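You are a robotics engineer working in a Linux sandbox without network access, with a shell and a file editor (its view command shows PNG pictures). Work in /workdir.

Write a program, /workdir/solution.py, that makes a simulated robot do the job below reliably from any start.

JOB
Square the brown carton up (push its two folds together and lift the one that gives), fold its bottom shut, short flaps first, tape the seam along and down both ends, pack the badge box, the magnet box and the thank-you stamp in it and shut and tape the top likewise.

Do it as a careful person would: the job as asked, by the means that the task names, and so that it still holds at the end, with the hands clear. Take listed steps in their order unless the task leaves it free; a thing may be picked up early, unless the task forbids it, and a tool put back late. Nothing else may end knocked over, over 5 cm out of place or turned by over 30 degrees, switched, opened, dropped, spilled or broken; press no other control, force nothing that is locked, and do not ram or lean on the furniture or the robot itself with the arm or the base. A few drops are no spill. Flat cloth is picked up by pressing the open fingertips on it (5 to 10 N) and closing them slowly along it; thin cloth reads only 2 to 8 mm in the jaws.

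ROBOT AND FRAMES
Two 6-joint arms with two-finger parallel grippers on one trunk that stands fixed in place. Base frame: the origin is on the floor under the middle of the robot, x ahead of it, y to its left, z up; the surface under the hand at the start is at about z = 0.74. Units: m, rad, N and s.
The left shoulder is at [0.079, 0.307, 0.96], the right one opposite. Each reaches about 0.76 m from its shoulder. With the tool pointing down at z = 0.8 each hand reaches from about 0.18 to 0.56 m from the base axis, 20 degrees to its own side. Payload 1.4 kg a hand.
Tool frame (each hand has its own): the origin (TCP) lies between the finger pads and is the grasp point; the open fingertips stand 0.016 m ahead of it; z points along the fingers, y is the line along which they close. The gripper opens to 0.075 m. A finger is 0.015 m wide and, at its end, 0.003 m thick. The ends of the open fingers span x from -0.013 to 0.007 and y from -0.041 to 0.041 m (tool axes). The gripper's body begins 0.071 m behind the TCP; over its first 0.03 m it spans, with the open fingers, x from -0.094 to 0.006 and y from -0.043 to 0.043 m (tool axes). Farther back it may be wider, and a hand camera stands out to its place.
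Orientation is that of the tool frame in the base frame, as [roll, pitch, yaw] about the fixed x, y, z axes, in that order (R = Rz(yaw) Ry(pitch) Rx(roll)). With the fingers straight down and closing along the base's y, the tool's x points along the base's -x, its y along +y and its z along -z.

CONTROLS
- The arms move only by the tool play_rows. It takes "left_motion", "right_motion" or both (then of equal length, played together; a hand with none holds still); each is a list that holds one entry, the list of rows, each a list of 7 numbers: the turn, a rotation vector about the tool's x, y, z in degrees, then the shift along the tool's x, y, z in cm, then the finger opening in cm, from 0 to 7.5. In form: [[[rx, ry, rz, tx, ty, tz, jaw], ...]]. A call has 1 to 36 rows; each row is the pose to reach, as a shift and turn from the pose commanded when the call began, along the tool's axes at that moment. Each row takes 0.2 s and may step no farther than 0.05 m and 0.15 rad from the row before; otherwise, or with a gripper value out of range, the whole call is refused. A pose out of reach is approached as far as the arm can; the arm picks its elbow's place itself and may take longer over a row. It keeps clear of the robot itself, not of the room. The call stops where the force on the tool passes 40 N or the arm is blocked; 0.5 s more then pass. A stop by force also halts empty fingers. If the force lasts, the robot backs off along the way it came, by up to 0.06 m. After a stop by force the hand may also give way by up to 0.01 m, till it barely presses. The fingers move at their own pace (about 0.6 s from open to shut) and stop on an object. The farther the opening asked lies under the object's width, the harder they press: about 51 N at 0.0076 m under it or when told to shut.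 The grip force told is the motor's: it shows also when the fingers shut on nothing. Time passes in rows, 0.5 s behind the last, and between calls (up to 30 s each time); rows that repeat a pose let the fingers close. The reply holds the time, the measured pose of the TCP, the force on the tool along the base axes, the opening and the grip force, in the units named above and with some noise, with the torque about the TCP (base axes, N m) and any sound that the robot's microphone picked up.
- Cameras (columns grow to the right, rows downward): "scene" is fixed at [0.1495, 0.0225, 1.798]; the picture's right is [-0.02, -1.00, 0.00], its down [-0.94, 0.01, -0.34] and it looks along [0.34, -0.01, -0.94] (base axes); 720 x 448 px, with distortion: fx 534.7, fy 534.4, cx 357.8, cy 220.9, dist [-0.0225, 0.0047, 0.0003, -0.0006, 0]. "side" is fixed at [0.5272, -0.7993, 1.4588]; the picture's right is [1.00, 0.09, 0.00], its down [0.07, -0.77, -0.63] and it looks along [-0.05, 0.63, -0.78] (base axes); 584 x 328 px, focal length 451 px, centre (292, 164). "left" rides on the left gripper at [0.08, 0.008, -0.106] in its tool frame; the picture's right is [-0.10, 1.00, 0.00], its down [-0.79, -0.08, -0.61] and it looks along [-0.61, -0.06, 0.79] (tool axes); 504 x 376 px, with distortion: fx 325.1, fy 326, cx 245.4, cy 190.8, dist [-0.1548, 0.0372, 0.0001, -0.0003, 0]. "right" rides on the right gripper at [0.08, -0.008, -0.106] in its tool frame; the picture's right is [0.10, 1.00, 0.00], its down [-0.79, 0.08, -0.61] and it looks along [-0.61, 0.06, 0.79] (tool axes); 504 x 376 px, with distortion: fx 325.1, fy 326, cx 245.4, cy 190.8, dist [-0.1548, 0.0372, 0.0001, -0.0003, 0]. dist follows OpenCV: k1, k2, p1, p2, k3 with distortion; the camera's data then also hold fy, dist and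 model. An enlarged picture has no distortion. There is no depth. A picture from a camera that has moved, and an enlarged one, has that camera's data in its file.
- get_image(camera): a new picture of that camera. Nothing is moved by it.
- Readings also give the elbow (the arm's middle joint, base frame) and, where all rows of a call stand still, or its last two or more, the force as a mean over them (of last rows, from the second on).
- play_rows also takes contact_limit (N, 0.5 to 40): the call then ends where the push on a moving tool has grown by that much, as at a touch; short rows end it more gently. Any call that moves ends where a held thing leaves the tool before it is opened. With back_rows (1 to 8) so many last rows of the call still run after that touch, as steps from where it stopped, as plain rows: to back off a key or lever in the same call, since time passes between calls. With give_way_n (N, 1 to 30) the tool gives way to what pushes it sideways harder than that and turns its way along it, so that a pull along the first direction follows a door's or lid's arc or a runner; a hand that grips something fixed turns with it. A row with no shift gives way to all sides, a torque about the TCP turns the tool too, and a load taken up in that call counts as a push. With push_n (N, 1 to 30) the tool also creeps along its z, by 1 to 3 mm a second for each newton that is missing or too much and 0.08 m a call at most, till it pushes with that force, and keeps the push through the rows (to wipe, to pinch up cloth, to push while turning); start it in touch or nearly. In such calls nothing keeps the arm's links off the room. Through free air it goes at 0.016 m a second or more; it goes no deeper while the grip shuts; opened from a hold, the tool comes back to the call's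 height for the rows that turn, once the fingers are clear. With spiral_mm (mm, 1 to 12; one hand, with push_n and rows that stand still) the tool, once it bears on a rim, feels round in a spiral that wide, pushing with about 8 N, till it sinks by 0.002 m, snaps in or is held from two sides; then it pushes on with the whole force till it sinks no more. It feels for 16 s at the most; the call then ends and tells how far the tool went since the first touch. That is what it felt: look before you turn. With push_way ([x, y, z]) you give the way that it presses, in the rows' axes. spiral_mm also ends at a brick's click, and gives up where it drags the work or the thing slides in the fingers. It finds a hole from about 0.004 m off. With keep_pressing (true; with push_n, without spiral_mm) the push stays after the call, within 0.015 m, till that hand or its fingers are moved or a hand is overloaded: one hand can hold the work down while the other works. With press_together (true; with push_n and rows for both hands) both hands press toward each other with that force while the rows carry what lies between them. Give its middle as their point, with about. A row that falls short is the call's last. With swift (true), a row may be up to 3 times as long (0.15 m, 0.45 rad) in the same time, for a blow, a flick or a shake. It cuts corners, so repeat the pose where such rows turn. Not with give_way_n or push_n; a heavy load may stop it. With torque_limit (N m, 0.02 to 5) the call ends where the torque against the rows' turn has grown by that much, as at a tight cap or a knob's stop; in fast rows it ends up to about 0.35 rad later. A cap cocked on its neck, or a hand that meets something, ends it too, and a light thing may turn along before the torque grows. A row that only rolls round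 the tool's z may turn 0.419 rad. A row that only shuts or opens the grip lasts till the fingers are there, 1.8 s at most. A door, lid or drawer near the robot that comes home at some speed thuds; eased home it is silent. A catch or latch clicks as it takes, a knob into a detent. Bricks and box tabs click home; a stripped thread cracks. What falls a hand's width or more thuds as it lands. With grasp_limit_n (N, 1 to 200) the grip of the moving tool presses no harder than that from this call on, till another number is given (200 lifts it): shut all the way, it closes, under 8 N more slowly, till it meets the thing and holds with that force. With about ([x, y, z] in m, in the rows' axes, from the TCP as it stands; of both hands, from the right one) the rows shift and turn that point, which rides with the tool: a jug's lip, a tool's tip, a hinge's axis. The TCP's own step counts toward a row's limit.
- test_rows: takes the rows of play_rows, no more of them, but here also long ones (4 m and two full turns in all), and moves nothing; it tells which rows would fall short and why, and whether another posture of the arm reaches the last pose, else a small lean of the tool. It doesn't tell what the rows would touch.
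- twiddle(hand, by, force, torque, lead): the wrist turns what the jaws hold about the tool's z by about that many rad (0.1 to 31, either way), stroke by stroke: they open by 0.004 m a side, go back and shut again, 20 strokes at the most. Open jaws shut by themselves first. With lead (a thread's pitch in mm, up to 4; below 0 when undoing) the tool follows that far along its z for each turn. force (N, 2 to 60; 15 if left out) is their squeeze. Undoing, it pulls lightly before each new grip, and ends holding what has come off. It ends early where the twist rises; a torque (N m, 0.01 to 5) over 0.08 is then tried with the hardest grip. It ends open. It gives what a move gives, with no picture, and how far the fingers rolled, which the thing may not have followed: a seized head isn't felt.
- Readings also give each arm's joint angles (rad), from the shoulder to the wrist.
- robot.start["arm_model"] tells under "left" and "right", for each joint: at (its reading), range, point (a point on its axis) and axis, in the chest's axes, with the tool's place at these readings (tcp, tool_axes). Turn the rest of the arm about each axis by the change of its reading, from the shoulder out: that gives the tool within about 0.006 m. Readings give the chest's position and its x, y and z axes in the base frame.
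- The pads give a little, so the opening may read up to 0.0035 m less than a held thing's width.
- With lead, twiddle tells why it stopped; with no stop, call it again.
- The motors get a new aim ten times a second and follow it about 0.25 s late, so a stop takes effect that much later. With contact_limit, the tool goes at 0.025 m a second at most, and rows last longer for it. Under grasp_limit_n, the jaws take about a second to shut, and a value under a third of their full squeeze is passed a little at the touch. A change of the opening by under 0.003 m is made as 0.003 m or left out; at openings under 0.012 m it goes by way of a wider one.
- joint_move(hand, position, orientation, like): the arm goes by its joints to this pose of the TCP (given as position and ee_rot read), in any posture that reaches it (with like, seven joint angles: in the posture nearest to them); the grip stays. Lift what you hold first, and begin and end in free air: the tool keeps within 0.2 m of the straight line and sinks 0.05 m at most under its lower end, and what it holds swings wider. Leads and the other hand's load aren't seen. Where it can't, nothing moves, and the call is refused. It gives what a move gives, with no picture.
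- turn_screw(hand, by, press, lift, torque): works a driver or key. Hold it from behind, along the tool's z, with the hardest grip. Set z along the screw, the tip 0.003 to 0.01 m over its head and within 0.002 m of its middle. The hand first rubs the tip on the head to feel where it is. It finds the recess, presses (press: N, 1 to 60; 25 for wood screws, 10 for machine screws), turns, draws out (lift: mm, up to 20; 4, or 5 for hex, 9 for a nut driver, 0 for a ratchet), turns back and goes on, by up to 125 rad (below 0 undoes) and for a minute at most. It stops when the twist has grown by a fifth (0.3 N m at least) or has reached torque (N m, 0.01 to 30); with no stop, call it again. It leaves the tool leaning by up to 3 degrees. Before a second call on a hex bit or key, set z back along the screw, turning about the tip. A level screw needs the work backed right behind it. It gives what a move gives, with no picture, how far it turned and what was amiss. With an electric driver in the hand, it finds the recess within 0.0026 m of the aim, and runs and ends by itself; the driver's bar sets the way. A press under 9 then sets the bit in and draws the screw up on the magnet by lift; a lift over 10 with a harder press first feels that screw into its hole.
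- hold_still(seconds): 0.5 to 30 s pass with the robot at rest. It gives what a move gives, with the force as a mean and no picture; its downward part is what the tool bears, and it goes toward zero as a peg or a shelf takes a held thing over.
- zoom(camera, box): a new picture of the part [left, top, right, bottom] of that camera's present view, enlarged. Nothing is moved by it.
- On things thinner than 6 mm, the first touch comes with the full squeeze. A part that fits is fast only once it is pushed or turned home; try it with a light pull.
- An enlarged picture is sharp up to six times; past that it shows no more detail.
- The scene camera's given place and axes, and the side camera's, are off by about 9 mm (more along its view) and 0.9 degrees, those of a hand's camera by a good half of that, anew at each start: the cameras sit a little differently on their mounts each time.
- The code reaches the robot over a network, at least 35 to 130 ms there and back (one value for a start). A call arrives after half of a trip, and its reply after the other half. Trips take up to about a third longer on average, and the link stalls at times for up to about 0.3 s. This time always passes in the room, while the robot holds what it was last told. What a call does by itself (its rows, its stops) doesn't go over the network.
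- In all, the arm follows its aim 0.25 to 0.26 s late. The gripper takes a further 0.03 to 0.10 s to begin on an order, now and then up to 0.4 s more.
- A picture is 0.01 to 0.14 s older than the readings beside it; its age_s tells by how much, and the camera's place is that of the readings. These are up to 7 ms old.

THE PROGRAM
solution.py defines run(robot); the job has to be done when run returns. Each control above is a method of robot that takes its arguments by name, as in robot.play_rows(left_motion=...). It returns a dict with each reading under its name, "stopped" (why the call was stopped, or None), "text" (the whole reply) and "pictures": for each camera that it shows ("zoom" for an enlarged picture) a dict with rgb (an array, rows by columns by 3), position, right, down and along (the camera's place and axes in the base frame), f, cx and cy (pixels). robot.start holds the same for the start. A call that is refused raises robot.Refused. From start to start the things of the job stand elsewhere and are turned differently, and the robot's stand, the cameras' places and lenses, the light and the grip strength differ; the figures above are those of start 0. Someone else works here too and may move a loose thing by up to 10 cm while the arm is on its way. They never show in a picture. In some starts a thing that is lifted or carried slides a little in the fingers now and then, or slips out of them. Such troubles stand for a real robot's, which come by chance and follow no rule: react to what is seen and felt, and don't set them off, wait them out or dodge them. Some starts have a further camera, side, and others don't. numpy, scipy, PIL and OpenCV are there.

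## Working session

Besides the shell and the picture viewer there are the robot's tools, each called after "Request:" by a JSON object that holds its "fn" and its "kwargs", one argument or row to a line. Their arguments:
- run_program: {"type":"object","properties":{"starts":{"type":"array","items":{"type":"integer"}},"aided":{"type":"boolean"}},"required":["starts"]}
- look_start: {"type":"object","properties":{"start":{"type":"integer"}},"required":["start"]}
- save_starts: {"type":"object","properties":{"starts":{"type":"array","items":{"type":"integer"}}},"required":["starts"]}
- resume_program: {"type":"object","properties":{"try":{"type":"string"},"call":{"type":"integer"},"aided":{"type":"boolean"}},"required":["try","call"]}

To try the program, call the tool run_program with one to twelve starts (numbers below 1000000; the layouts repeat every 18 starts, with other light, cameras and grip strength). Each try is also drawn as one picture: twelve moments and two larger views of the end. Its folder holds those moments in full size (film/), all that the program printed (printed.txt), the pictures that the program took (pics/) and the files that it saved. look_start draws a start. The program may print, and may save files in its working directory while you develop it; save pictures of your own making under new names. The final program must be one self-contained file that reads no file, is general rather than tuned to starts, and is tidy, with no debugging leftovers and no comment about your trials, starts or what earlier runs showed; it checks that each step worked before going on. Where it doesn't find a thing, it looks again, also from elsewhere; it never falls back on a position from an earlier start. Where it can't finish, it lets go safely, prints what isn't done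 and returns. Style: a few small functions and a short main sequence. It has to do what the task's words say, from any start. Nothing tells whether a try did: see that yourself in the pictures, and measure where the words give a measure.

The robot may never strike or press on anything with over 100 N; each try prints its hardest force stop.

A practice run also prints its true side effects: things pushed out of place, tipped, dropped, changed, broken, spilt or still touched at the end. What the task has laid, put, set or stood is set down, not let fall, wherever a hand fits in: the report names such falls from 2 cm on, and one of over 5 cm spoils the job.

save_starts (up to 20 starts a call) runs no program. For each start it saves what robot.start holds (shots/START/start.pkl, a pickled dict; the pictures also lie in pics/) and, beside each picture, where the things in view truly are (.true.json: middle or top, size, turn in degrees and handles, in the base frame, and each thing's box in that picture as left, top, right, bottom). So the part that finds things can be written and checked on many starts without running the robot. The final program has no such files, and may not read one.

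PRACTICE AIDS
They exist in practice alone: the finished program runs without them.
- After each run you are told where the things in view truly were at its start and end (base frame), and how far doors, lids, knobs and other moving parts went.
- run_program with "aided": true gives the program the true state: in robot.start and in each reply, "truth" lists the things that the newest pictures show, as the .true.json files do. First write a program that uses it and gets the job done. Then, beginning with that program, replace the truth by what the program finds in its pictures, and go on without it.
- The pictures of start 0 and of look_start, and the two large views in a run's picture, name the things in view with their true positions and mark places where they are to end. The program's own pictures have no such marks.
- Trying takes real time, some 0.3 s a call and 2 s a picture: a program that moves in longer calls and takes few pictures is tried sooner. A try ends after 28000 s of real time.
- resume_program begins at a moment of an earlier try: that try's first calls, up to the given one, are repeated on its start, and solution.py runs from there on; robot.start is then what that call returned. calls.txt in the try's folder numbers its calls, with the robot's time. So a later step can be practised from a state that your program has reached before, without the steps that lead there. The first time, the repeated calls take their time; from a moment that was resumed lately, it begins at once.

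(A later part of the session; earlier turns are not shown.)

```bash
cd /workdir && cat dev/aid.py dev/gun.py dev/e15.py dev/e16.py; cat b.sh r.py l.sh
```

```text
N0=np.zeros(3); TOP=0.74
def lean(d,deg): return -Z*np.cos(deg*D2R)+unit(d)*np.sin(deg*D2R)
def tipat(p,R,F=N0,jaw=0,d=0.015): return (np.array(p)-d*R[:,2],R,jaw,wr(F,R))
def best_frame(h,p,z,y):
    return max((frame(z,s*np.array(y)) for s in(1,-1)),key=lambda R:(min(ik(h,p,R)[1],0.3),-abs(ik(h,p,R)[0][5])))
def cframe(g):
    """centre of the walls, a (bottom to top), u (right wall to left wall), w (front to back), theta"""
    g.pic('side'); g.pic('scene'); T=g.T
    H2=np.array(T['c right wall']['pivot']); H4=np.array(T['c left wall']['pivot']); F=np.array(T['c']['centre'])
    a=-unit(T['c left wall']['axis']); u=F-H2; u=unit(u-a*(u@a))
    return (H2+H4)/2,a,u,np.cross(a,u),T['c left wall']['now']
def home(g,hands=HANDS,z=1.06):
    P={}
    for h in hands:
        s=1 if h=='left' else -1; R=frame(lean(X,25),Y); P[h]=[(np.array([0.3,0.36*s,z]),R,None,N0)]
    g.play(P,joint=True,turn=0.14,step=0.045)
def park(g):
    for k,name in enumerate(sorted(('badge box','magnet box','thank-you stamp'),key=lambda n:g.T[n]['centre'][0])):
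        t=g.T[name]; p=np.array(t['centre']); p[2]=TOP+0.02; e=Rz(t['yaw']*D2R)@X; y=np.cross(Z,e); h='left'
        rad=unit((p-[0.06,0.3,0])*[1,1,0])
        for tl in range(0,70,10):
            d=e*np.sign(e@rad); R=best_frame(h,p,lean(d if abs(e@rad)>0.5 else rad,tl),y)
            if min(ik(h,p,R)[1],ik(h,p+0.08*Z,R)[1])>0.1: break
        g.play({h:[(p+0.12*Z,R,7.5)]},joint=True,turn=0.14,step=0.045); g.go(h,p,step=0.02,hold=1)
        g.grip(h,0,hold=6,grasp_limit_n=15); g.show(name,[h])
        q=np.array([0.29+0.095*k,0.38,p[2]+0.002]); Rq=max((Rz(np.arctan2(s*y[0],s*y[1]))@R for s in(1,-1)),key=lambda R:ik(h,q,R)[1])
        g.play({h:[(p+0.08*Z,R),(q+0.08*Z,Rq)]},joint=True,turn=0.14,step=0.045); g.go(h,q,step=0.02,hold=1); g.grip(h,7.5,hold=3); g.by(h,0.1*Z,step=0.045)
    g.grip('left',0,hold=1,grasp_limit_n=200)
def flat(g):
    g.pic('side'); g.pic('scene'); b=g.T['c back wall']; a=-unit(b['axis']*np.array([1,1,0])); u=np.cross(Z,a); RF=np.array(b['pivot']); RF[2]=TOP
    return RF+0.185*u,u
def arrange(g,goal=np.array([0.385,-0.075,TOP])):
    c,u=flat(g); y0=np.arctan2(-u[0],u[1])
    def at(f,z,F):
        cc=c+(goal-c)*f; uu=Rz(y0*(1-f))@Y
        return {h:[tipat(cc+s*0.12*uu+z*Z,frame(lean(X-s*Y,15),Y),-F*Z)] for h,s in(('left',1),('right',-1))}
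    g.play(at(0,0.10,0),joint=True,turn=0.14,step=0.045); g.play(at(0,0.012,0),step=0.02); g.play(at(0,0.006,5),rows_min=3,hold=1)
    P=[at(f,0.006,5) for f in np.linspace(0.2,1,5)]; g.play({h:[p[h][0] for p in P] for h in HANDS},step=0.015,hold=2); g.show('dragged')
    g.play(at(1,0.08,0)); log(flat(g))
def square(g):
    T=g.T; c,u=flat(g); a=np.cross(u,Z)
    def Rs(tl,tr,fl=0,fr=0): return frame(lean(-u,tl)+fl*a,u),frame(lean(u,tr)+fr*a,u)
    def two(L,**k): return g.play({'left':[x[0] for x in L],'right':[x[1] for x in L]},**k)
    def say(s): g.show(s); log('     ',T['c left wall']['now'],T['c right wall']['pivot'],T['c back wall']['pivot'])
    def st(l,r,RL,RR,F,dl=N0,dr=N0): d=unit(l-r); return tipat(l,RL,-F*d+dl,d=0.012),tipat(r,RR,F*d+dr,d=0.012)
    RL,RR=Rs(10,10); l=c+0.2*u+0.005*Z; r=c-0.2*u+0.005*Z
    two([st(l+0.08*Z,r+0.08*Z,RL,RR,0),st(l+0.02*Z,r+0.02*Z,RL,RR,0)],hold=1); two([st(l,r,RL,RR,0)],step=0.005,hold=1)
    l=l-0.018*u; r=r+0.018*u
    two([st(l,r,RL,RR,0)],step=0.005,hold=1); two([st(l,r,RL,RR,8,-2*Z,-Z)],rows_min=4,hold=1)
    r=r+0.02*Z; two([st(l,r,RL,RR,8,-2*Z,Z)],rows_min=5,hold=1); say('up'); d0=np.linalg.norm(g.pose('left')[0]-g.pose('right')[0])
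    for t in [(15,0),(21,0),(27,0),(15,15),(9,0),(21,20),(35,0)]:
        two([st(l,r,*Rs(*t),21,-2*Z,Z)],turn=0.05,rows_min=5,hold=2); say(str(t))
        if T['c left wall']['now']>5: break
    H2=r+0.15*u*np.cos(7*D2R); H2[2]=TOP+0.003
    def arc(th,F):
        t=th*D2R; k=min(1,max(0,th-20)/60)
        return st(l+0.006*k*Z,H2+(0.15-0.012*k)*(-u*np.cos(t)+Z*np.sin(t))-0.006*k*(u*np.sin(t)+Z*np.cos(t)),*Rs(15+35*min(1,th/90),8*k,0.3*k,0.15*k),F)
    two([arc(*x) for x in((15,16),(25,12),(35,9),(50,6),(70,4),(90,3),(106,2))],step=0.01,rows_min=3,hold=1); say('106')
    def over(lam,eps,F=2.0,back=0):
        l_,e=lam*D2R,eps*D2R; w=u*np.sin(l_)+Z*np.cos(l_); n=u*np.cos(l_)-Z*np.sin(l_)
        return st(H2+0.22*(u*np.cos(e)+Z*np.sin(e))+0.008*w+(0.006+back)*n,H2+0.138*w-(0.006+back)*n,*Rs(50,8,0.3,0.15),F,0.5*Z*(eps>0))
    two([over(16,e) for e in range(5,46,5)],step=0.012,hold=3); say('max')
    two([over(16,e,1.5) for e in range(40,-1,-5)]+[over(8,0,0),over(0,0,0),over(-10,0,0,0.015)],step=0.012,hold=1); say('free')
    two([tuple((g.aim[h][0]+0.04*s*u+0.03*Z,g.aim[h][1]) for h,s in(('left',1),('right',-1)))]); log(cframe(g))
SIDE={'left':1,'right':-1}
def cstate(g,tag=''):
    C,a,u,w,th=cframe(g); log('   carton',tag,np.round(C*1000),'a',np.round(a,2),'u',np.round(u,2),angles(g.T)); return C,a,u,w,th
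def rolled(h,p,z,q6):
    R=frame(z,Y if abs(unit(z)[1])<0.9 else Z)
    for i in range(5): R=R@Rz(-SIDE[h]*(q6-ik(h,p,R)[0][5]))
    return R
def swing(g,path,v,half,roll=(-0.7,0.7),F=3,look=()):
    """path: list of grip centres"""
    def at(C,f,gap,F):
        out={}
        for h,s in SIDE.items():
            z=unit(-s*v-0.6*Z+0.3*np.cross(v,Z)); p=C+s*(half+gap)*v; out[h]=tipat(p,rolled(h,p,z,roll[0]+(roll[1]-roll[0])*f),-s*F*v,0,0.017)
        return out
    def run(L,**k): return g.play({h:[x[h] for x in L] for h in HANDS},**k)
    C0,C1=path[0][0],path[-1][0]
    run([at(C0+0.1*Z,0,0.05,0)],joint=True,turn=0.14,step=0.045); run([at(C0,0,0.03,0)],hold=1); run([at(C0,0,0.0,0)],step=0.008); run([at(C0,0,0,F)],rows_min=2,hold=1); g.show('pressed'); cstate(g)
    for C,f in path[1:]:
        run([at(C,f,0,F)],step=0.012,turn=0.08,hold=1); g.show('turn'); cstate(g)
    run([at(C1,1,0.01,0),at(C1,1,0.04,0)],step=0.01); g.show('let go')
def stand(g,C,a,u,th,goal=np.array([0.395,0.03,0.]),yaw1=-68,beta=22,psi0=28,ug=0.01):
    h='right'; yaw0=np.arctan2(a[1],a[0])/D2R; gl=np.array([-0.1105,ug,0.075]); low=np.array([0.1255,ug,-0.075])
    Rl=frame([np.cos(beta*D2R),np.sin(beta*D2R),0],-Z); R0=Rz(yaw0*D2R); g0=C+R0@gl+0.005*a; g1=goal+Rz(yaw1*D2R)@Ry(np.pi/2)@gl
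    def at(f):
        Rc=Rz((yaw0+(yaw1-yaw0)*f**1.5)*D2R)@Ry((psi0+(90-psi0)*f)*D2R); p=g0+(g1-g0)*np.array([f**2,f,0]); p[2]=0.742+(Rc@(gl-low))[2]
        return p,Rc@Rl,None,N0
    R=at(0)[1]; g0[2]=0.908; log(np.round([ik(h,*at(f)[:2])[1] for f in np.linspace(0,1,9)],2),ik(h,g0-0.06*R[:,2],R))
    g.play({h:[(g0-0.06*R[:,2]+0.1*Z,R,6.0,N0)]},joint=True,turn=0.14,step=0.045); g.go(h,g0-0.055*R[:,2]*[1,1,0]-0.003*Z,hold=1); g.go(h,g0,step=0.015,hold=1); g.show('in',[h]); cstate(g)
    g.grip(h,0,hold=3); g.show('pinch',[h]); cstate(g)
    for k in range(3):
        g.play({h:[at(f) for f in np.linspace(0,1,13)[1+4*k:5+4*k]]},step=0.015,turn=0.07,hold=1); g.show('up',[h]); cstate(g)
    g.grip(h,3.0,hold=2); g.by(h,-0.05*g.aim[h][1][:,2]); g.show('out',[h])
class Box:
    """standing carton: c on the table, u along the seam (far), v to the left, rim height"""
    def __init__(s,g,rim):
        C,a,u,w,th=cstate(g); s.c=np.array([C[0],C[1],rim]); s.u=unit(u*[1,1,0]); s.u*=np.sign(s.u[0]); s.v=np.cross(Z,s.u)
    def at(s,u,v,z): return s.c+u*s.u+v*s.v+z*Z
    def dirn(s,fw,left): return unit(-Z+np.tan(fw*D2R)*s.u+np.tan(left*D2R)*s.v)
def two(g,L,**k): return g.play({h:[x[h] for x in L] for h in L[0]},**k)
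def on_flap(B,e,half,z0,phi,r,off=0.004):
    f=phi*D2R; n=e*np.cos(f)+Z*np.sin(f)
    return B.c+half*e+z0*Z+r*(Z*np.cos(f)-e*np.sin(f))+off*n,-n
def shorts(g,B,end=122):
    def L(phi,off=0.006,up=0):
        p,n=on_flap(B,B.u,0.1085,-0.003,phi,0.052,off); return tipat(p+up*Z+0.004*B.v,frame(B.dirn(0,-35),B.u),n*min(2.5,phi/15),0,0.017)
    def Rn(phi,off=0.012,up=0,fw=30):
        p,n=on_flap(B,-B.u,0.1085,-0.003,phi,0.052,off); return tipat(p+up*Z,frame(B.dirn(fw,5),B.v),n*min(2.5,phi/15),0,0.017)
    def Rf(phi,off=0.004,up=0,fw=25):
        p,n=on_flap(B,B.u,0.1085,-0.003,phi,0.052,off); return tipat(p+up*Z,frame(B.dirn(fw,5),B.v),n*2.5*(off<0.01),0,0.017)
    both=lambda *a:{'left':L(*a),'right':Rn(*a)}
    log([np.round(ik(h,*x[h][:2])[1],2) for x in(both(0,0.03,0.05),both(0),both(85)) for h in HANDS])
    two(g,[both(0,0.03,0.06)],joint=True,turn=0.14,step=0.045); two(g,[both(0,0.03)],hold=1)
    two(g,[both(f) for f in(0,15,30)],step=0.008,hold=1); g.show('30'); cstate(g)
    two(g,[both(f,0.005) for f in(45,60,75,88)],step=0.012,hold=1); g.show('88'); cstate(g)
    two(g,[{'left':L(0,0.03,0.04),'right':Rn(88,0.005)}]); home(g,['left'])
    g.play({'right':[Rn(105,0.004,0,20),Rn(end,0.004,0,12)]},step=0.012,hold=1); g.show('near'); cstate(g)
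    g.play({'right':[Rn(60,0.01,0.02,20),Rf(50,0.03,0.02,35)]}); cstate(g)
    g.play({'right':[Rf(60,0.004,0,32),Rf(90),Rf(end,0.004,0,20)]},step=0.012,hold=1); g.show('far'); cstate(g)
    g.play({'right':[Rf(60,0.03,0.04)]})
def longs(g,B,end=90):
    def both(phi,off=0.006,up=0):
        o={}
        for h,s in SIDE.items():
            p,n=on_flap(B,s*B.v,0.0735,0,phi,0.048,off); z=B.dirn(10 if s>0 else 25,-s*(20+phi/5)); o[h]=tipat(p+up*Z,frame(z,B.v),n*min(4,phi/12),0,0.017)
        return o
    log([np.round(ik(h,*x[h][:2])[1],2) for x in(both(0,0.03,0.05),both(0),both(85)) for h in HANDS])
    two(g,[both(0,0.03,0.06)],joint=True,turn=0.14,step=0.045); two(g,[both(0,0.03)],hold=1)
    two(g,[both(f) for f in(0,15,30)],step=0.008,hold=1); g.show('30'); cstate(g)
    two(g,[both(f,0.004) for f in(45,60,75,end)],step=0.012,hold=1); g.show('90'); cstate(g)
    two(g,[both(50,0.01),both(20,0.03,0.04)]); cstate(g)
ROLLER=np.array([0.1415,-0.051,0])
def gun_grip(phi,gx=-0.07): return np.array([gx,-0.017,0]),frame(X*np.sin(phi*D2R)-Z*np.cos(phi*D2R),Y)
def gunpose(roller,t,al):
    al=al*D2R; xg=-np.sin(al)*Z-np.cos(al)*t; yg=np.cos(al)*Z-np.sin(al)*t; Rg=np.column_stack([xg,yg,np.cross(xg,yg)]); return np.array(roller)-Rg@ROLLER,Rg
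def look_pose(h,p,along,d,up=Z,off=0.22):
    sg=1 if h=='right' else -1
    Ct=frame(np.array([-0.61,0.06*sg,0.79])-off*np.array([-0.79,0.08*sg,-0.61]),[-0.79,0.08*sg,-0.61]); best=None
    for roll in np.arange(-180,180,15):
        along=unit(along); R=rv(along*roll*D2R)@frame(along,-up)@Ct.T; P=np.array(p)-d*along-R@[0.08,-0.008*sg,-0.106]
        m=min(ik(h,P,R)[1],0.3)-abs(roll)*0.0003
        if best is None or m>best[0]: best=(m,P,R)
    return best[1:]

class Gun:
    def __init__(s,g,phi=40,gx=-0.07):
        s.g=g; s.p,s.R=gun_grip(phi,gx); s.rol=s.R.T@(ROLLER-s.p); g.load['right']=(5.0,s.R.T@(np.array([0.008,0,0])-s.p))
    def wp(s,roller,t,al,F=np.zeros(3)):
        c,Rg=gunpose(roller,t,al); R=Rg@s.R; F=np.array(F,float)
        return (c+Rg@s.p,R,None,np.r_[F,np.cross(R@s.rol,F)])
    def roller(s):
        p,R=s.g.pose('right'); return p+R@s.rol
    def say(s,tag):
        g=s.g; g.show(tag,['right']); G=g.T['teal tape gun']; log('      rol',np.round(s.roller()*1000),'M',g.r['right_moment'],'true',G['centre'],G['foot_top_z'],G['yaw'],G['tilt'],'cart',g.T['c']['centre'],g.T['c']['yaw'],[k for k in g.T if 'tape' in k and 'gun' not in k])
def run(robot):
    g=Rig(robot); home(g); g.pic('scene'); park(g); arrange(g); square(g); g.save()
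def run(robot):
    g=Rig(robot); B=Box(g,0.917); shorts(g,B); B=Box(g,0.917); longs(g,B); g.save()
cat dev/base.py dev/rig.py "$@" > solution.py; python3 -c "import ast;ast.parse(open('solution.py').read())"
#!/usr/bin/env python3
# r.py run call files... : build solution.py that resumes
import sys,glob,pickle,os
run,call=int(sys.argv[1]),int(sys.argv[2])
d=[r for r in glob.glob('runs/*') if int(os.path.basename(r).split('_')[0])==run][0]
L=pickle.load(open(d+'/log.pkl','rb')); e=dict(L[call-1]); e['n']=call; e.setdefault('T',{})
st=int(os.path.basename(d).split('start')[1].split('_')[0])
P=pickle.load(open(f'shots/{st}/start.pkl','rb'))['pictures']
e['cams']={c:{**{k:v for k,v in P[c].items() if k!='rgb'},'shape':P[c]['rgb'].shape[:2]} for c in('scene','side') if c in P}
src=''.join(open(f).read() for f in ['dev/base.py','dev/rig.py']+sys.argv[3:])
open('solution.py','w').write(src+'\nRESUME=%r\n'%pickle.dumps(e)); compile(src,'s','exec'); print(os.path.basename(d),call)
d=$(ls -d runs/* | sort -t/ -k2 -n | tail -1); echo $d; date +%T; cat $d/log.txt | tail -${1:-80}
```

```bash
cd /workdir && cat m.py; ls runs; ls runs/036_start1 runs/036_start1/pics | head -60; cat runs/036_start1/log.txt
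```

```text
#!/usr/bin/env python3
# montage: m.py [-r run] [-c cols] [-w width] [-s start] [-e end] [-k pattern]
import sys,glob,os,argparse
from PIL import Image,ImageDraw
a=argparse.ArgumentParser(); a.add_argument('-r',default=None); a.add_argument('-c',type=int,default=3); a.add_argument('-w',type=int,default=500)
a.add_argument('-s',type=int,default=0); a.add_argument('-e',type=int,default=None); a.add_argument('-k',default=''); a.add_argument('-o',default='v/m.png'); a.add_argument('-d',default='pics'); a.add_argument('-i',default=None); a.add_argument('-t',type=int,default=1)
a=a.parse_args()
runs=sorted(glob.glob('runs/*'),key=lambda s:int(os.path.basename(s).split('_')[0]))
d=runs[-1] if a.r is None else [r for r in runs if int(os.path.basename(r).split('_')[0])==int(a.r)][0]
fs=[f for f in glob.glob(f'{d}/{a.d}/*.png') if not os.path.basename(f).startswith('000_') and any(k in os.path.basename(f) for k in a.k.split(','))]
def key(f):
    b=os.path.basename(f).split('_')[0]
    return (int(b) if b.isdigit() else 0,f)
fs.sort(key=key)
fs=fs[a.s:a.e:a.t] if a.i is None else [fs[int(i)] for i in a.i.split(',')]
h=int(a.w*0.66); n=len(fs); rows=(n+a.c-1)//a.c
W=Image.new('RGB',(a.w*min(a.c,n),h*rows))
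for i,f in enumerate(fs):
    im=Image.open(f).convert('RGB'); k=min(a.w/im.width,h/im.height); im=im.resize((int(im.width*k),int(im.height*k)),Image.LANCZOS)
    ImageDraw.Draw(im).text((3,3),os.path.basename(f)[:-4],fill=(255,255,0))
    W.paste(im,((i%a.c)*a.w,(i//a.c)*h))
W.save(a.o); print(d,n,W.size)
002_start12
003_start0
004_start13
005_start1
006_start1
007_start1
008_start1
009_start1
010_start1
011_start1
012_start1
013_start1
014_start1
015_start1
016_start1
017_start1
018_start1
019_start1
020_start1
021_start1
022_start1
023_start1
024_start1
025_start1
026_start1
027_start1
028_start1
029_start1
030_start1
031_start1
032_start1
033_start1
034_start1
035_start1
036_start1
runs/036_start1:
calls.txt
film
film.png
log.pkl
log.txt
pics
printed.txt
solution.py

runs/036_start1/pics:
102_scene.json
102_scene.png
103_side.json
103_side.png
104_scene.json
104_scene.png
108_side.json
108_side.png
109_scene.json
109_scene.png
111_side.json
111_side.png
112_scene.json
112_scene.png
116_side.json
116_side.png
117_scene.json
117_scene.png
119_side.json
119_side.png
120_scene.json
120_scene.png
122_side.json
122_side.png
123_scene.json
123_scene.png
125_side.json
125_side.png
126_scene.json
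126_scene.png
130_side.json
130_side.png
131_scene.json
131_scene.png
133_side.json
133_side.png
134_scene.json
134_scene.png
136_side.json
136_side.png
137_scene.json
137_scene.png
   carton  [368.  33. 866.] a [-0. -0. -1.] u [0.91 0.41 0.  ] bB=-6 fB=0 lB=0 rB=-0 bT=0 fT=1 lT=0 rT=-0 bW=87 lW=93 rW=93
[np.float64(0.37), np.float64(0.53), np.float64(0.65), np.float64(0.74), np.float64(0.91), np.float64(0.89)]
#84 30 t=139.1 |l [452  87 975] e[ 9  6 -1][ 1 -2  1] F[7 0 2] g0.0 |r [266 -12 972] e[-11  -2  -8][-1  2  1] F[-6 -3 -1] g0.0
   carton  [368.  30. 866.] a [-0. -0. -1.] u [0.9  0.44 0.  ] bB=-6 fB=0 lB=15 rB=14 bT=0 fT=1 lT=0 rT=-0 bW=87 lW=93 rW=93
#87 88 t=141.4 |l [452  80 956] e[37 11 21][ 1 -9  3] F[6 4 6] g0.0 |r [289  -4 937] e[-20 -10   2][-2  4  2] F[-6 -3 10] g0.0
   carton  [369.  30. 866.] a [-0. -0. -1.] u [0.89 0.45 0.  ] bB=-6 fB=-1 lB=27 rB=71 bT=1 fT=0 lT=0 rT=-0 bW=87 lW=93 rW=93
#92 near t=147.1 |l [ 299  358 1062] e[-1 -2  2][0 0 0] F[1 0 2] g0.0 |r [311  14 917] e[ 2  9 11][ 2 -1  0] F[-1 -2  6] g0.0
   carton  [388.  50. 867.] a [-0. -0. -1.] u [0.89 0.45 0.  ] bB=-6 fB=-1 lB=10 rB=120 bT=0 fT=1 lT=0 rT=-0 bW=89 lW=91 rW=91
   carton  [381.  50. 866.] a [-0. -0. -1.] u [0.86 0.52 0.  ] bB=-6 fB=-1 lB=10 rB=61 bT=1 fT=1 lT=0 rT=-0 bW=93 lW=87 rW=87
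#98 far t=152.7 |l [ 298  358 1061] e[-2 -2  1][0 0 0] F[2 0 1] g0.0 |r [426  57 907] e[6 2 1][ 0 -2  0] F[-4 -4  0] g0.0
   carton  [382.  50. 868.] a [-0.01 -0.01 -1.  ] u [ 0.85  0.52 -0.01] bB=-6 fB=-1 lB=8 rB=61 bT=1 fT=1 lT=0 rT=-0 bW=93 lW=87 rW=87
  ?? unreachable right [0.4342 0.0608 1.0213] [0.763  0.972  0.2402 1.4913 1.6384 0.3112]
   carton  [384.  50. 866.] a [-0. -0. -1.] u [0.85 0.53 0.  ] bB=-6 fB=-1 lB=8 rB=61 bT=1 fT=1 lT=0 rT=-0 bW=93 lW=87 rW=87
[np.float64(0.43), np.float64(0.32), np.float64(0.64), np.float64(0.57), np.float64(0.88), np.float64(0.78)]
#106 30 t=160.3 |l [335 117 966] e[-13  16 -11][4 4 1] F[-3  6  4] g0.0 |r [422 -22 967] e[ 11 -16  -9][-4 -2 -2] F[ 3 -6  4] g0.0
   carton  [382.  54. 866.] a [-0. -0. -1.] u [0.84 0.54 0.  ] bB=-2 fB=2 lB=8 rB=61 bT=1 fT=0 lT=0 rT=-0 bW=94 lW=86 rW=86
#109 90 t=162.8 |l [336 104 924] e[-27  25 -11][5 7 1] F[-7 12 21] g0.0 |r [433 -30 928] e[ 36 -47  -6][-9 -6 -7] F[  6 -11  12] g0.0
   carton  [390.  42. 865.] a [-0. -0. -1.] u [0.84 0.55 0.  ] bB=-5 fB=-9 lB=8 rB=61 bT=11 fT=-12 lT=0 rT=-0 bW=93 lW=87 rW=87
   carton  [378.  42. 871.] a [ 0.03 -0.04 -1.  ] u [0.83 0.56 0.  ] bB=-6 fB=1 lB=8 rB=61 bT=0 fT=1 lT=0 rT=0 bW=95 lW=85 rW=85
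```

View /workdir/start0/pics/000_scene.png

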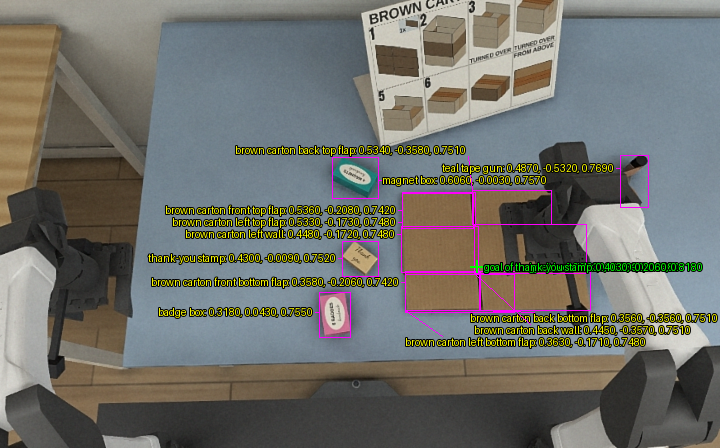

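View /workdir/v/lay0.png

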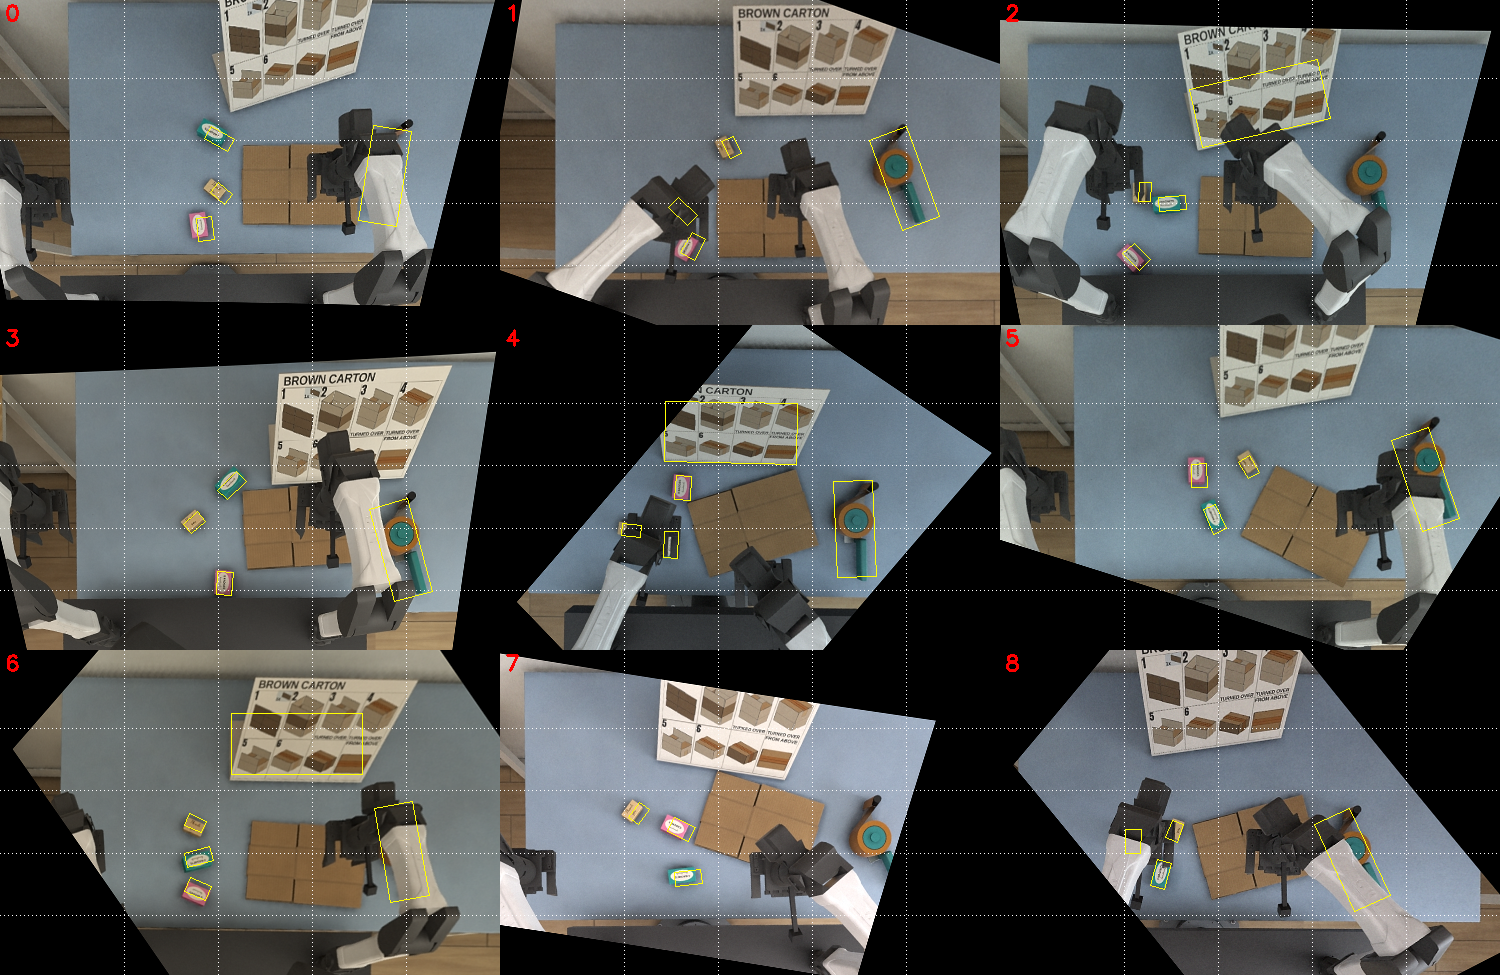

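```bash
cd /workdir && ./m.py -r 36 -k side -c 3 -w 520 -e 9; ls v; cat shots/0/pics/000_scene.true.json | head -c 6000
```

```text
runs/036_start1 9 (1560, 1029)
all0.png
all1.png
all2.png
lay0.png
lay1.png
m.png
{"time_s": 0.0, "things": [{"name": "badge box", "centre": [0.318, 0.043, 0.755], "size": [0.075, 0.05, 0.03], "yaw": 7.0, "tilt": 0, "foot_top_z": [0.74, 0.77], "box": [319, 292, 350, 337]}, {"name": "brown carton inside", "top": [0.403, -0.206, 0.818], "size": [0.208, 0.138], "yaw": -91.0}, {"name": "magnet box", "centre": [0.606, -0.003, 0.757], "size": [0.085, 0.045, 0.035], "yaw": 60.0, "tilt": 0, "foot_top_z": [0.74, 0.775], "box": [332, 157, 378, 198]}, {"name": "thank-you stamp", "centre": [0.43, -0.009, 0.752], "size": [0.06, 0.04, 0.025], "yaw": -129.0, "tilt": 0, "foot_top_z": [0.74, 0.765], "box": [342, 241, 378, 276]}, {"name": "brown carton back bottom flap", "centre": [0.356, -0.356, 0.751], "handles": [[0.326, -0.391, 0.751]], "moves": "turns", "axis": [-0.01, -1.0, 0.0], "pivot": [0.394, -0.356, 0.751], "now": 0.0, "shut_open": [90.0, 0.0], "box": [479, 271, 590, 310]}, {"name": "brown carton front bottom flap", "centre": [0.358, -0.206, 0.742], "handles": [[0.329, -0.17, 0.742]], "moves": "turns", "axis": [0.01, 1.0, 0.0], "pivot": [0.397, -0.206, 0.742], "now": 0.0, "shut_open": [90.0, 0.0], "box": [405, 274, 514, 312]}, {"name": "brown carton right bottom flap", "centre": [0.36, -0.391, 0.744], "handles": [[0.33, -0.366, 0.744]], "moves": "turns", "axis": [0.01, 1.0, -0.03], "pivot": [0.398, -0.391, 0.744], "now": -0.0, "shut_open": [90.0, 0.0]}, {"name": "brown carton back wall", "centre": [0.445, -0.357, 0.751], "moves": "turns", "axis": [-1.0, 0.01, 0.0], "pivot": [0.444, -0.467, 0.749], "now": 178.0, "shut_open": [90.0, 0.0], "box": [474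, 224, 586, 273]}, {"name": "brown carton left bottom flap", "centre": [0.363, -0.171, 0.748], "handles": [[0.333, -0.194, 0.749]], "moves": "turns", "axis": [-0.01, -1.0, 0.03], "pivot": [0.401, -0.171, 0.748], "now": 0.0, "shut_open": [90.0, 0.0], "box": [405, 271, 480, 310]}, {"name": "brown carton right wall", "centre": [0.445, -0.392, 0.744], "moves": "turns", "axis": [-1.0, 0.01, 0.0], "pivot": [0.446, -0.317, 0.743], "now": 2.0, "shut_open": [90.0, 0.0]}, {"name": "brown carton left wall", "centre": [0.448, -0.172, 0.748], "moves": "turns", "axis": [-1.0, 0.01, 0.0], "pivot": [0.447, -0.247, 0.749], "now": 2.0, "shut_open": [90.0, 0.0], "box": [401, 226, 478, 272]}, {"name": "brown carton back top flap", "centre": [0.534, -0.358, 0.751], "handles": [[0.564, -0.358, 0.751]], "moves": "turns", "axis": [0.01, 1.0, 0.0], "pivot": [0.496, -0.357, 0.751], "now": 0.0, "shut_open": [90.0, 0.0], "box": [472, 190, 551, 224]}, {"name": "brown carton front top flap", "centre": [0.536, -0.208, 0.742], "handles": [[0.566, -0.208, 0.742]], "moves": "turns", "axis": [-0.01, -1.0, 0.0], "pivot": [0.498, -0.208, 0.742], "now": 0.0, "shut_open": [90.0, 0.0], "box": [402, 192, 475, 226]}, {"name": "brown carton left top flap", "centre": [0.533, -0.173, 0.748], "handles": [[0.562, -0.173, 0.748]], "moves": "turns", "axis": [0.01, 1.0, -0.03], "pivot": [0.494, -0.172, 0.748], "now": 0.0, "shut_open": [90.0, 0.0], "box": [402, 193, 473, 228]}, {"name": "teal tape gun", "centre": [0.487, -0.532, 0.769], "size": [0.307, 0.125, 0.058], "yaw": -9.0, "tilt": 0, "foot_top_z": [0.74, 0.798], "handles": [[0.392, -0.534, 0.769]], "box": [620, 155, 648, 207]}]}
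```

View /workdir/v/m.png

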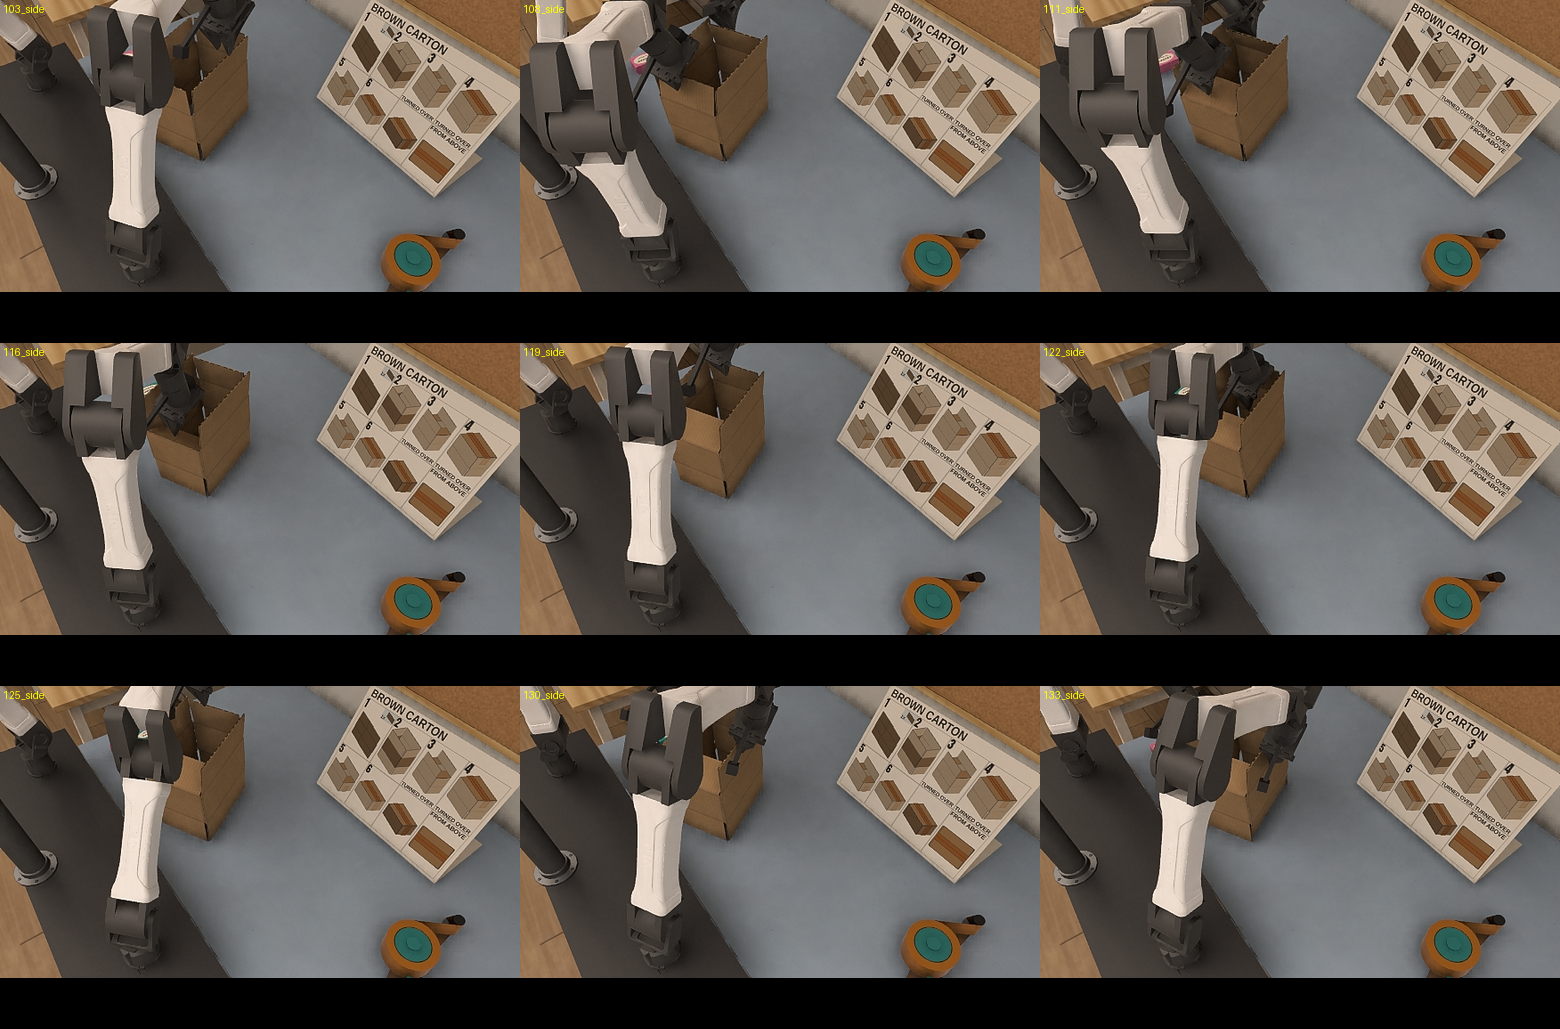

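```bash
cd /workdir && ls runs/002_start12/pics runs/003_start0/pics runs/004_start13/pics runs/005_start1/pics | head -80; cat runs/036_start1/printed.txt; cat runs/036_start1/calls.txt | tail -40
```

```text
runs/002_start12/pics:
000_left.json
000_left.png
000_right.json
000_right.png
000_scene.json
000_scene.png
000_side.json
000_side.png
001_scene.json
001_scene.png
002_zoom.json
002_zoom.png
003_zoom.json
003_zoom.png
004_zoom.json
004_zoom.png
005_zoom.json
005_zoom.png
006_zoom.json
006_zoom.png
007_side.json
007_side.png

runs/003_start0/pics:
000_left.json
000_left.png
000_right.json
000_right.png
000_scene.json
000_scene.png
000_side.json
000_side.png
007_zoom.json
007_zoom.png
009_right.json
009_right.png
010_side.json
010_side.png

runs/004_start13/pics:
000_left.json
000_left.png
000_right.json
000_right.png
000_scene.json
000_scene.png
000_side.json
000_side.png
079_scene.json
079_scene.png
080_side.json
080_side.png
081_left.json
081_left.png
082_right.json
082_right.png

runs/005_start1/pics:
000_left.json
000_left.png
000_right.json
000_right.png
000_scene.json
000_scene.png
000_side.json
000_side.png
013_side.json
013_side.png
015_side.json
015_side.png
017_side.json
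017_side.png
020_side.json
020_side.png
022_side.json
022_side.png
024_side.json
024_side.png
026_side.json
75 130.4 s get_image
76 131.6 s play_rows
77 132.7 s play_rows
78 132.7 s get_image
79 132.8 s get_image
80 132.9 s get_image
81 132.9 s get_image
82 135.5 s play_rows
83 136.9 s play_rows
84 139.1 s play_rows
85 139.2 s get_image
86 139.2 s get_image
87 141.4 s play_rows
88 141.5 s get_image
89 141.6 s get_image
90 142.9 s play_rows
91 145.5 s play_rows
92 147.1 s play_rows
93 147.1 s get_image
94 147.2 s get_image
95 149.6 s play_rows
96 149.7 s get_image
97 149.7 s get_image
98 152.7 s play_rows
99 152.8 s get_image
100 152.8 s get_image
101 154.2 s play_rows
102 154.3 s get_image
103 154.3 s get_image
104 156.5 s play_rows
105 157.9 s play_rows
106 160.3 s play_rows
107 160.3 s get_image
108 160.4 s get_image
109 162.8 s play_rows
110 162.8 s get_image
111 162.9 s get_image
112 164.5 s play_rows
113 164.6 s get_image
114 164.6 s get_image
```

```bash
cd /workdir && ./m.py -r 2 -k zoom -c 2 -w 760 -e 4
```

```text
runs/002_start12 4 (1520, 1002)
```

View /workdir/v/m.png

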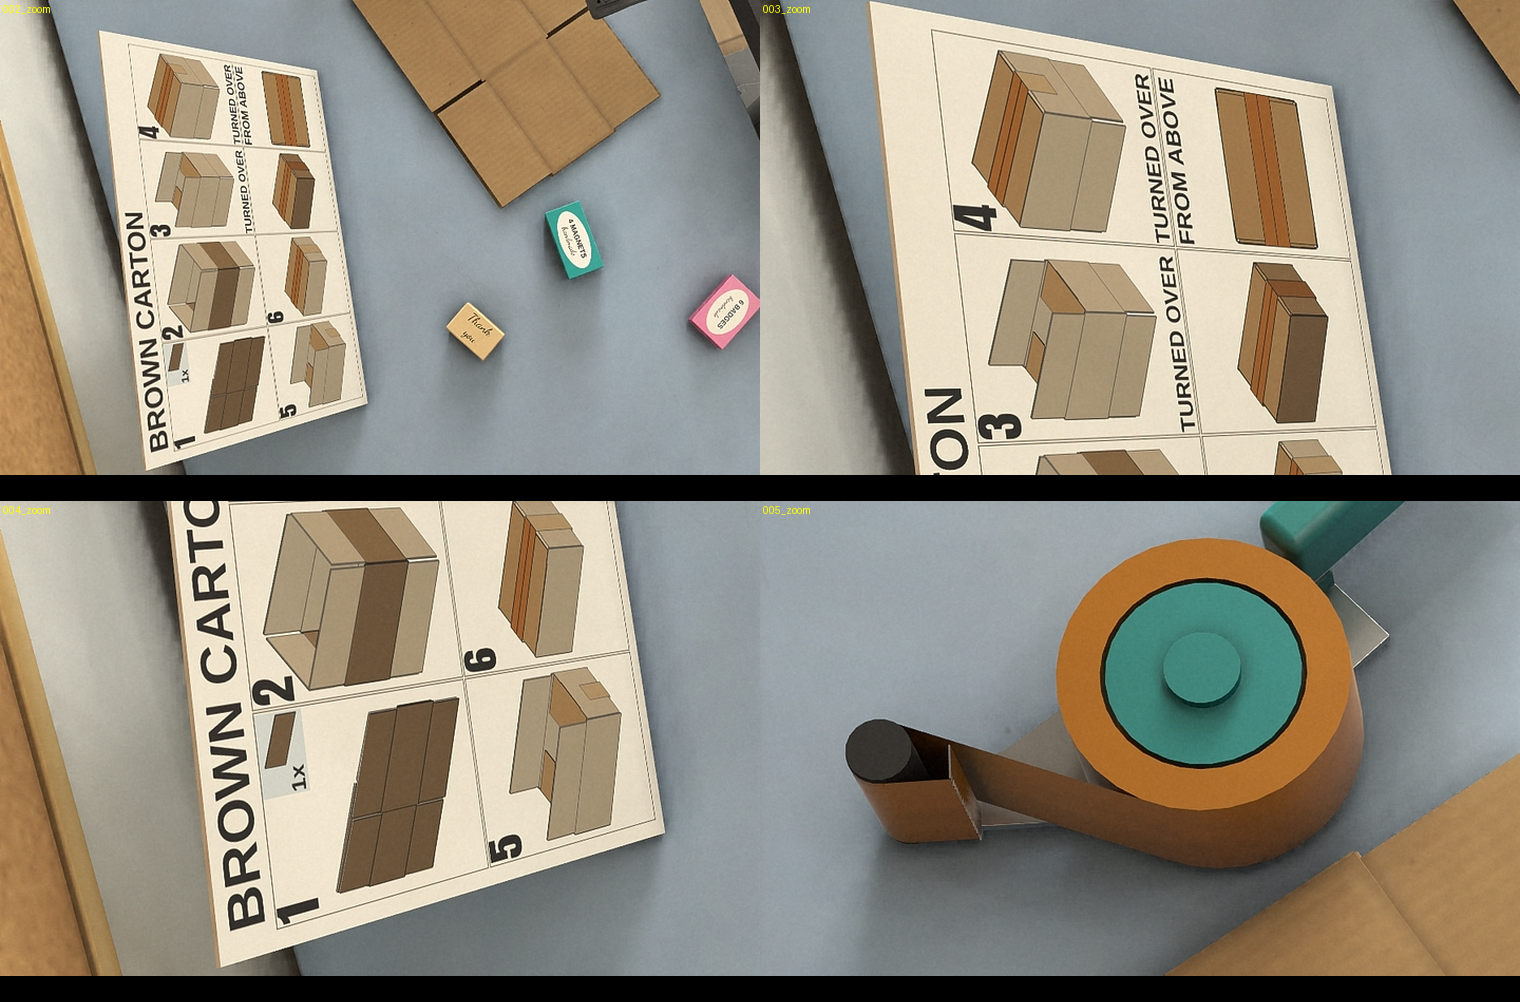

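```bash
cd /workdir && cat dev/clear.py dev/rect.py; cat dev/e9.py; ./m.py -r 3 -k zoom,side -c 2 -w 700
```

```text
import sys; sys.path.insert(0,'/workdir/dev')
from base import *
def hand_pts(jaw=0.0):
    P=[]
    for s in(1,-1):
        for z,xs,t in((0.016,(-0.011,0.005),0.003),(-0.01,(-0.025,0.006),0.008),(-0.04,(-0.05,0.006),0.015),(-0.07,(-0.08,0.006),0.02)):
            for x in xs: P+=[(x,s*(jaw/2+t*(1-0.7*jaw/0.075)),z)]
        for z in(-0.072,-0.1):
            for x in(-0.094,-0.044,0.006): P+=[(x,s*0.043,z)]
        P+=[(-0.044,s*(0.06-jaw*0.2),-0.08)]
    for z in(-0.13,-0.166,-0.2):
        for a in np.arange(0,6.28,0.785): P+=[(-0.044+0.04*np.cos(a),0.04*np.sin(a),z)]
    for x in(0.03,0.06): P+=[(x,0,-0.106)]
    for y in(-0.02,0.02): P+=[(0.095,y,-0.11),(0.07,y,-0.095),(0.085,y,-0.125)]
    return np.array(P)
def box_dist(P,c,R,half):
    d=np.abs((P-c)@R)-half
    return np.linalg.norm(np.maximum(d,0),axis=1)+np.minimum(d.max(1),0)
import numpy as np, json, cv2, sys
def load(f):
    c=json.load(open(f[:-4]+'.json')); c['rgb']=cv2.imread(f)[...,::-1]
    for k in('position','right','down','along'): c[k]=np.array(c[k])
    return c
def proj(c,P):
    d=P-c['position']; z=d@c['along']; x=(d@c['right'])/z; y=(d@c['down'])/z
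    if c.get('dist') is not None:
        k1,k2,p1,p2,k3=c['dist']; r=x*x+y*y; s=1+k1*r+k2*r*r+k3*r**3
        x,y=x*s+2*p1*x*y+p2*(r+2*x*x),y*s+p1*(r+2*y*y)+2*p2*x*y
    return np.stack([c['cx']+c['f']*x,c['cy']+c.get('fy',c['f'])*y],-1)
def rect(c,o,a,b,ra,rb,res):
    A,B=np.meshgrid(np.arange(*ra,res),np.arange(rb[1],rb[0],-res)); P=o+A[...,None]*a+B[...,None]*b
    uv=proj(c,P).astype(np.float32); return cv2.remap(np.ascontiguousarray(c['rgb']),uv[...,0],uv[...,1],cv2.INTER_CUBIC)
def grid(im,ra,rb,res,step=0.02):
    im=im.copy()
    for x in np.arange(np.ceil(ra[0]/step)*step,ra[1],step):
        u=int((x-ra[0])/res); im[::3,u]=(255,255,0); cv2.putText(im,f'{x*1000:.0f}',(u+2,12),0,0.4,(255,255,0))
    for y in np.arange(np.ceil(rb[0]/step)*step,rb[1],step):
        v=min(int((rb[1]-y)/res),im.shape[0]-1); im[v,::3]=(255,255,0); cv2.putText(im,f'{y*1000:.0f}',(2,v-2),0,0.4,(255,255,0))
    return im
def run(robot):
    g=Rig(robot); T=g.T
    G=T['teal tape gun']; c=np.array(G['centre']); Rg=Rz(G['yaw']*D2R)
    p,R=gun_grip(40); P=c+Rg@p; RR=Rg@R
    g.play({'right':[(P+0.12*Z-0.03*RR[:,2],RR,6),(P+0.05*Z,RR)]},hold=2); g.show('above'); g.pic('right')
    g.go('right',P,step=0.01,hold=2); g.show('at'); g.pic('right'); g.pic('scene')
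    g.grip('right',0,hold=5); g.show('grip'); log(T['teal tape gun'])
    g.by('right',0.08*Z,step=0.01,hold=4); g.show('lift'); g.pic('right'); g.pic('side');  log(T['teal tape gun'])
    g.note(robot.hold_still(seconds=3)); g.show('still'); log(g.r['text']); g.pic('scene'); log(T['teal tape gun'])
    t=Rz(190*D2R)@X
    c2,R2=gunpose([0.47,-0.13,0.85],t,45)
    g.by('right',0.10*Z)
    g.go('right',c2+R2@p,R2@R,joint=True,hold=3); g.show('ready'); g.pic('scene'); log(T['teal tape gun']); log(c2,R2)
    g.go('left',*look_pose('left',[0.45,-0.13,0.82],[0.3,-1,-0.5],0.3),joint=True,hold=2); g.show('look'); g.pic('left'); g.pic('right'); g.pic('side')
    g.save()
runs/003_start0 2 (1400, 462)
```

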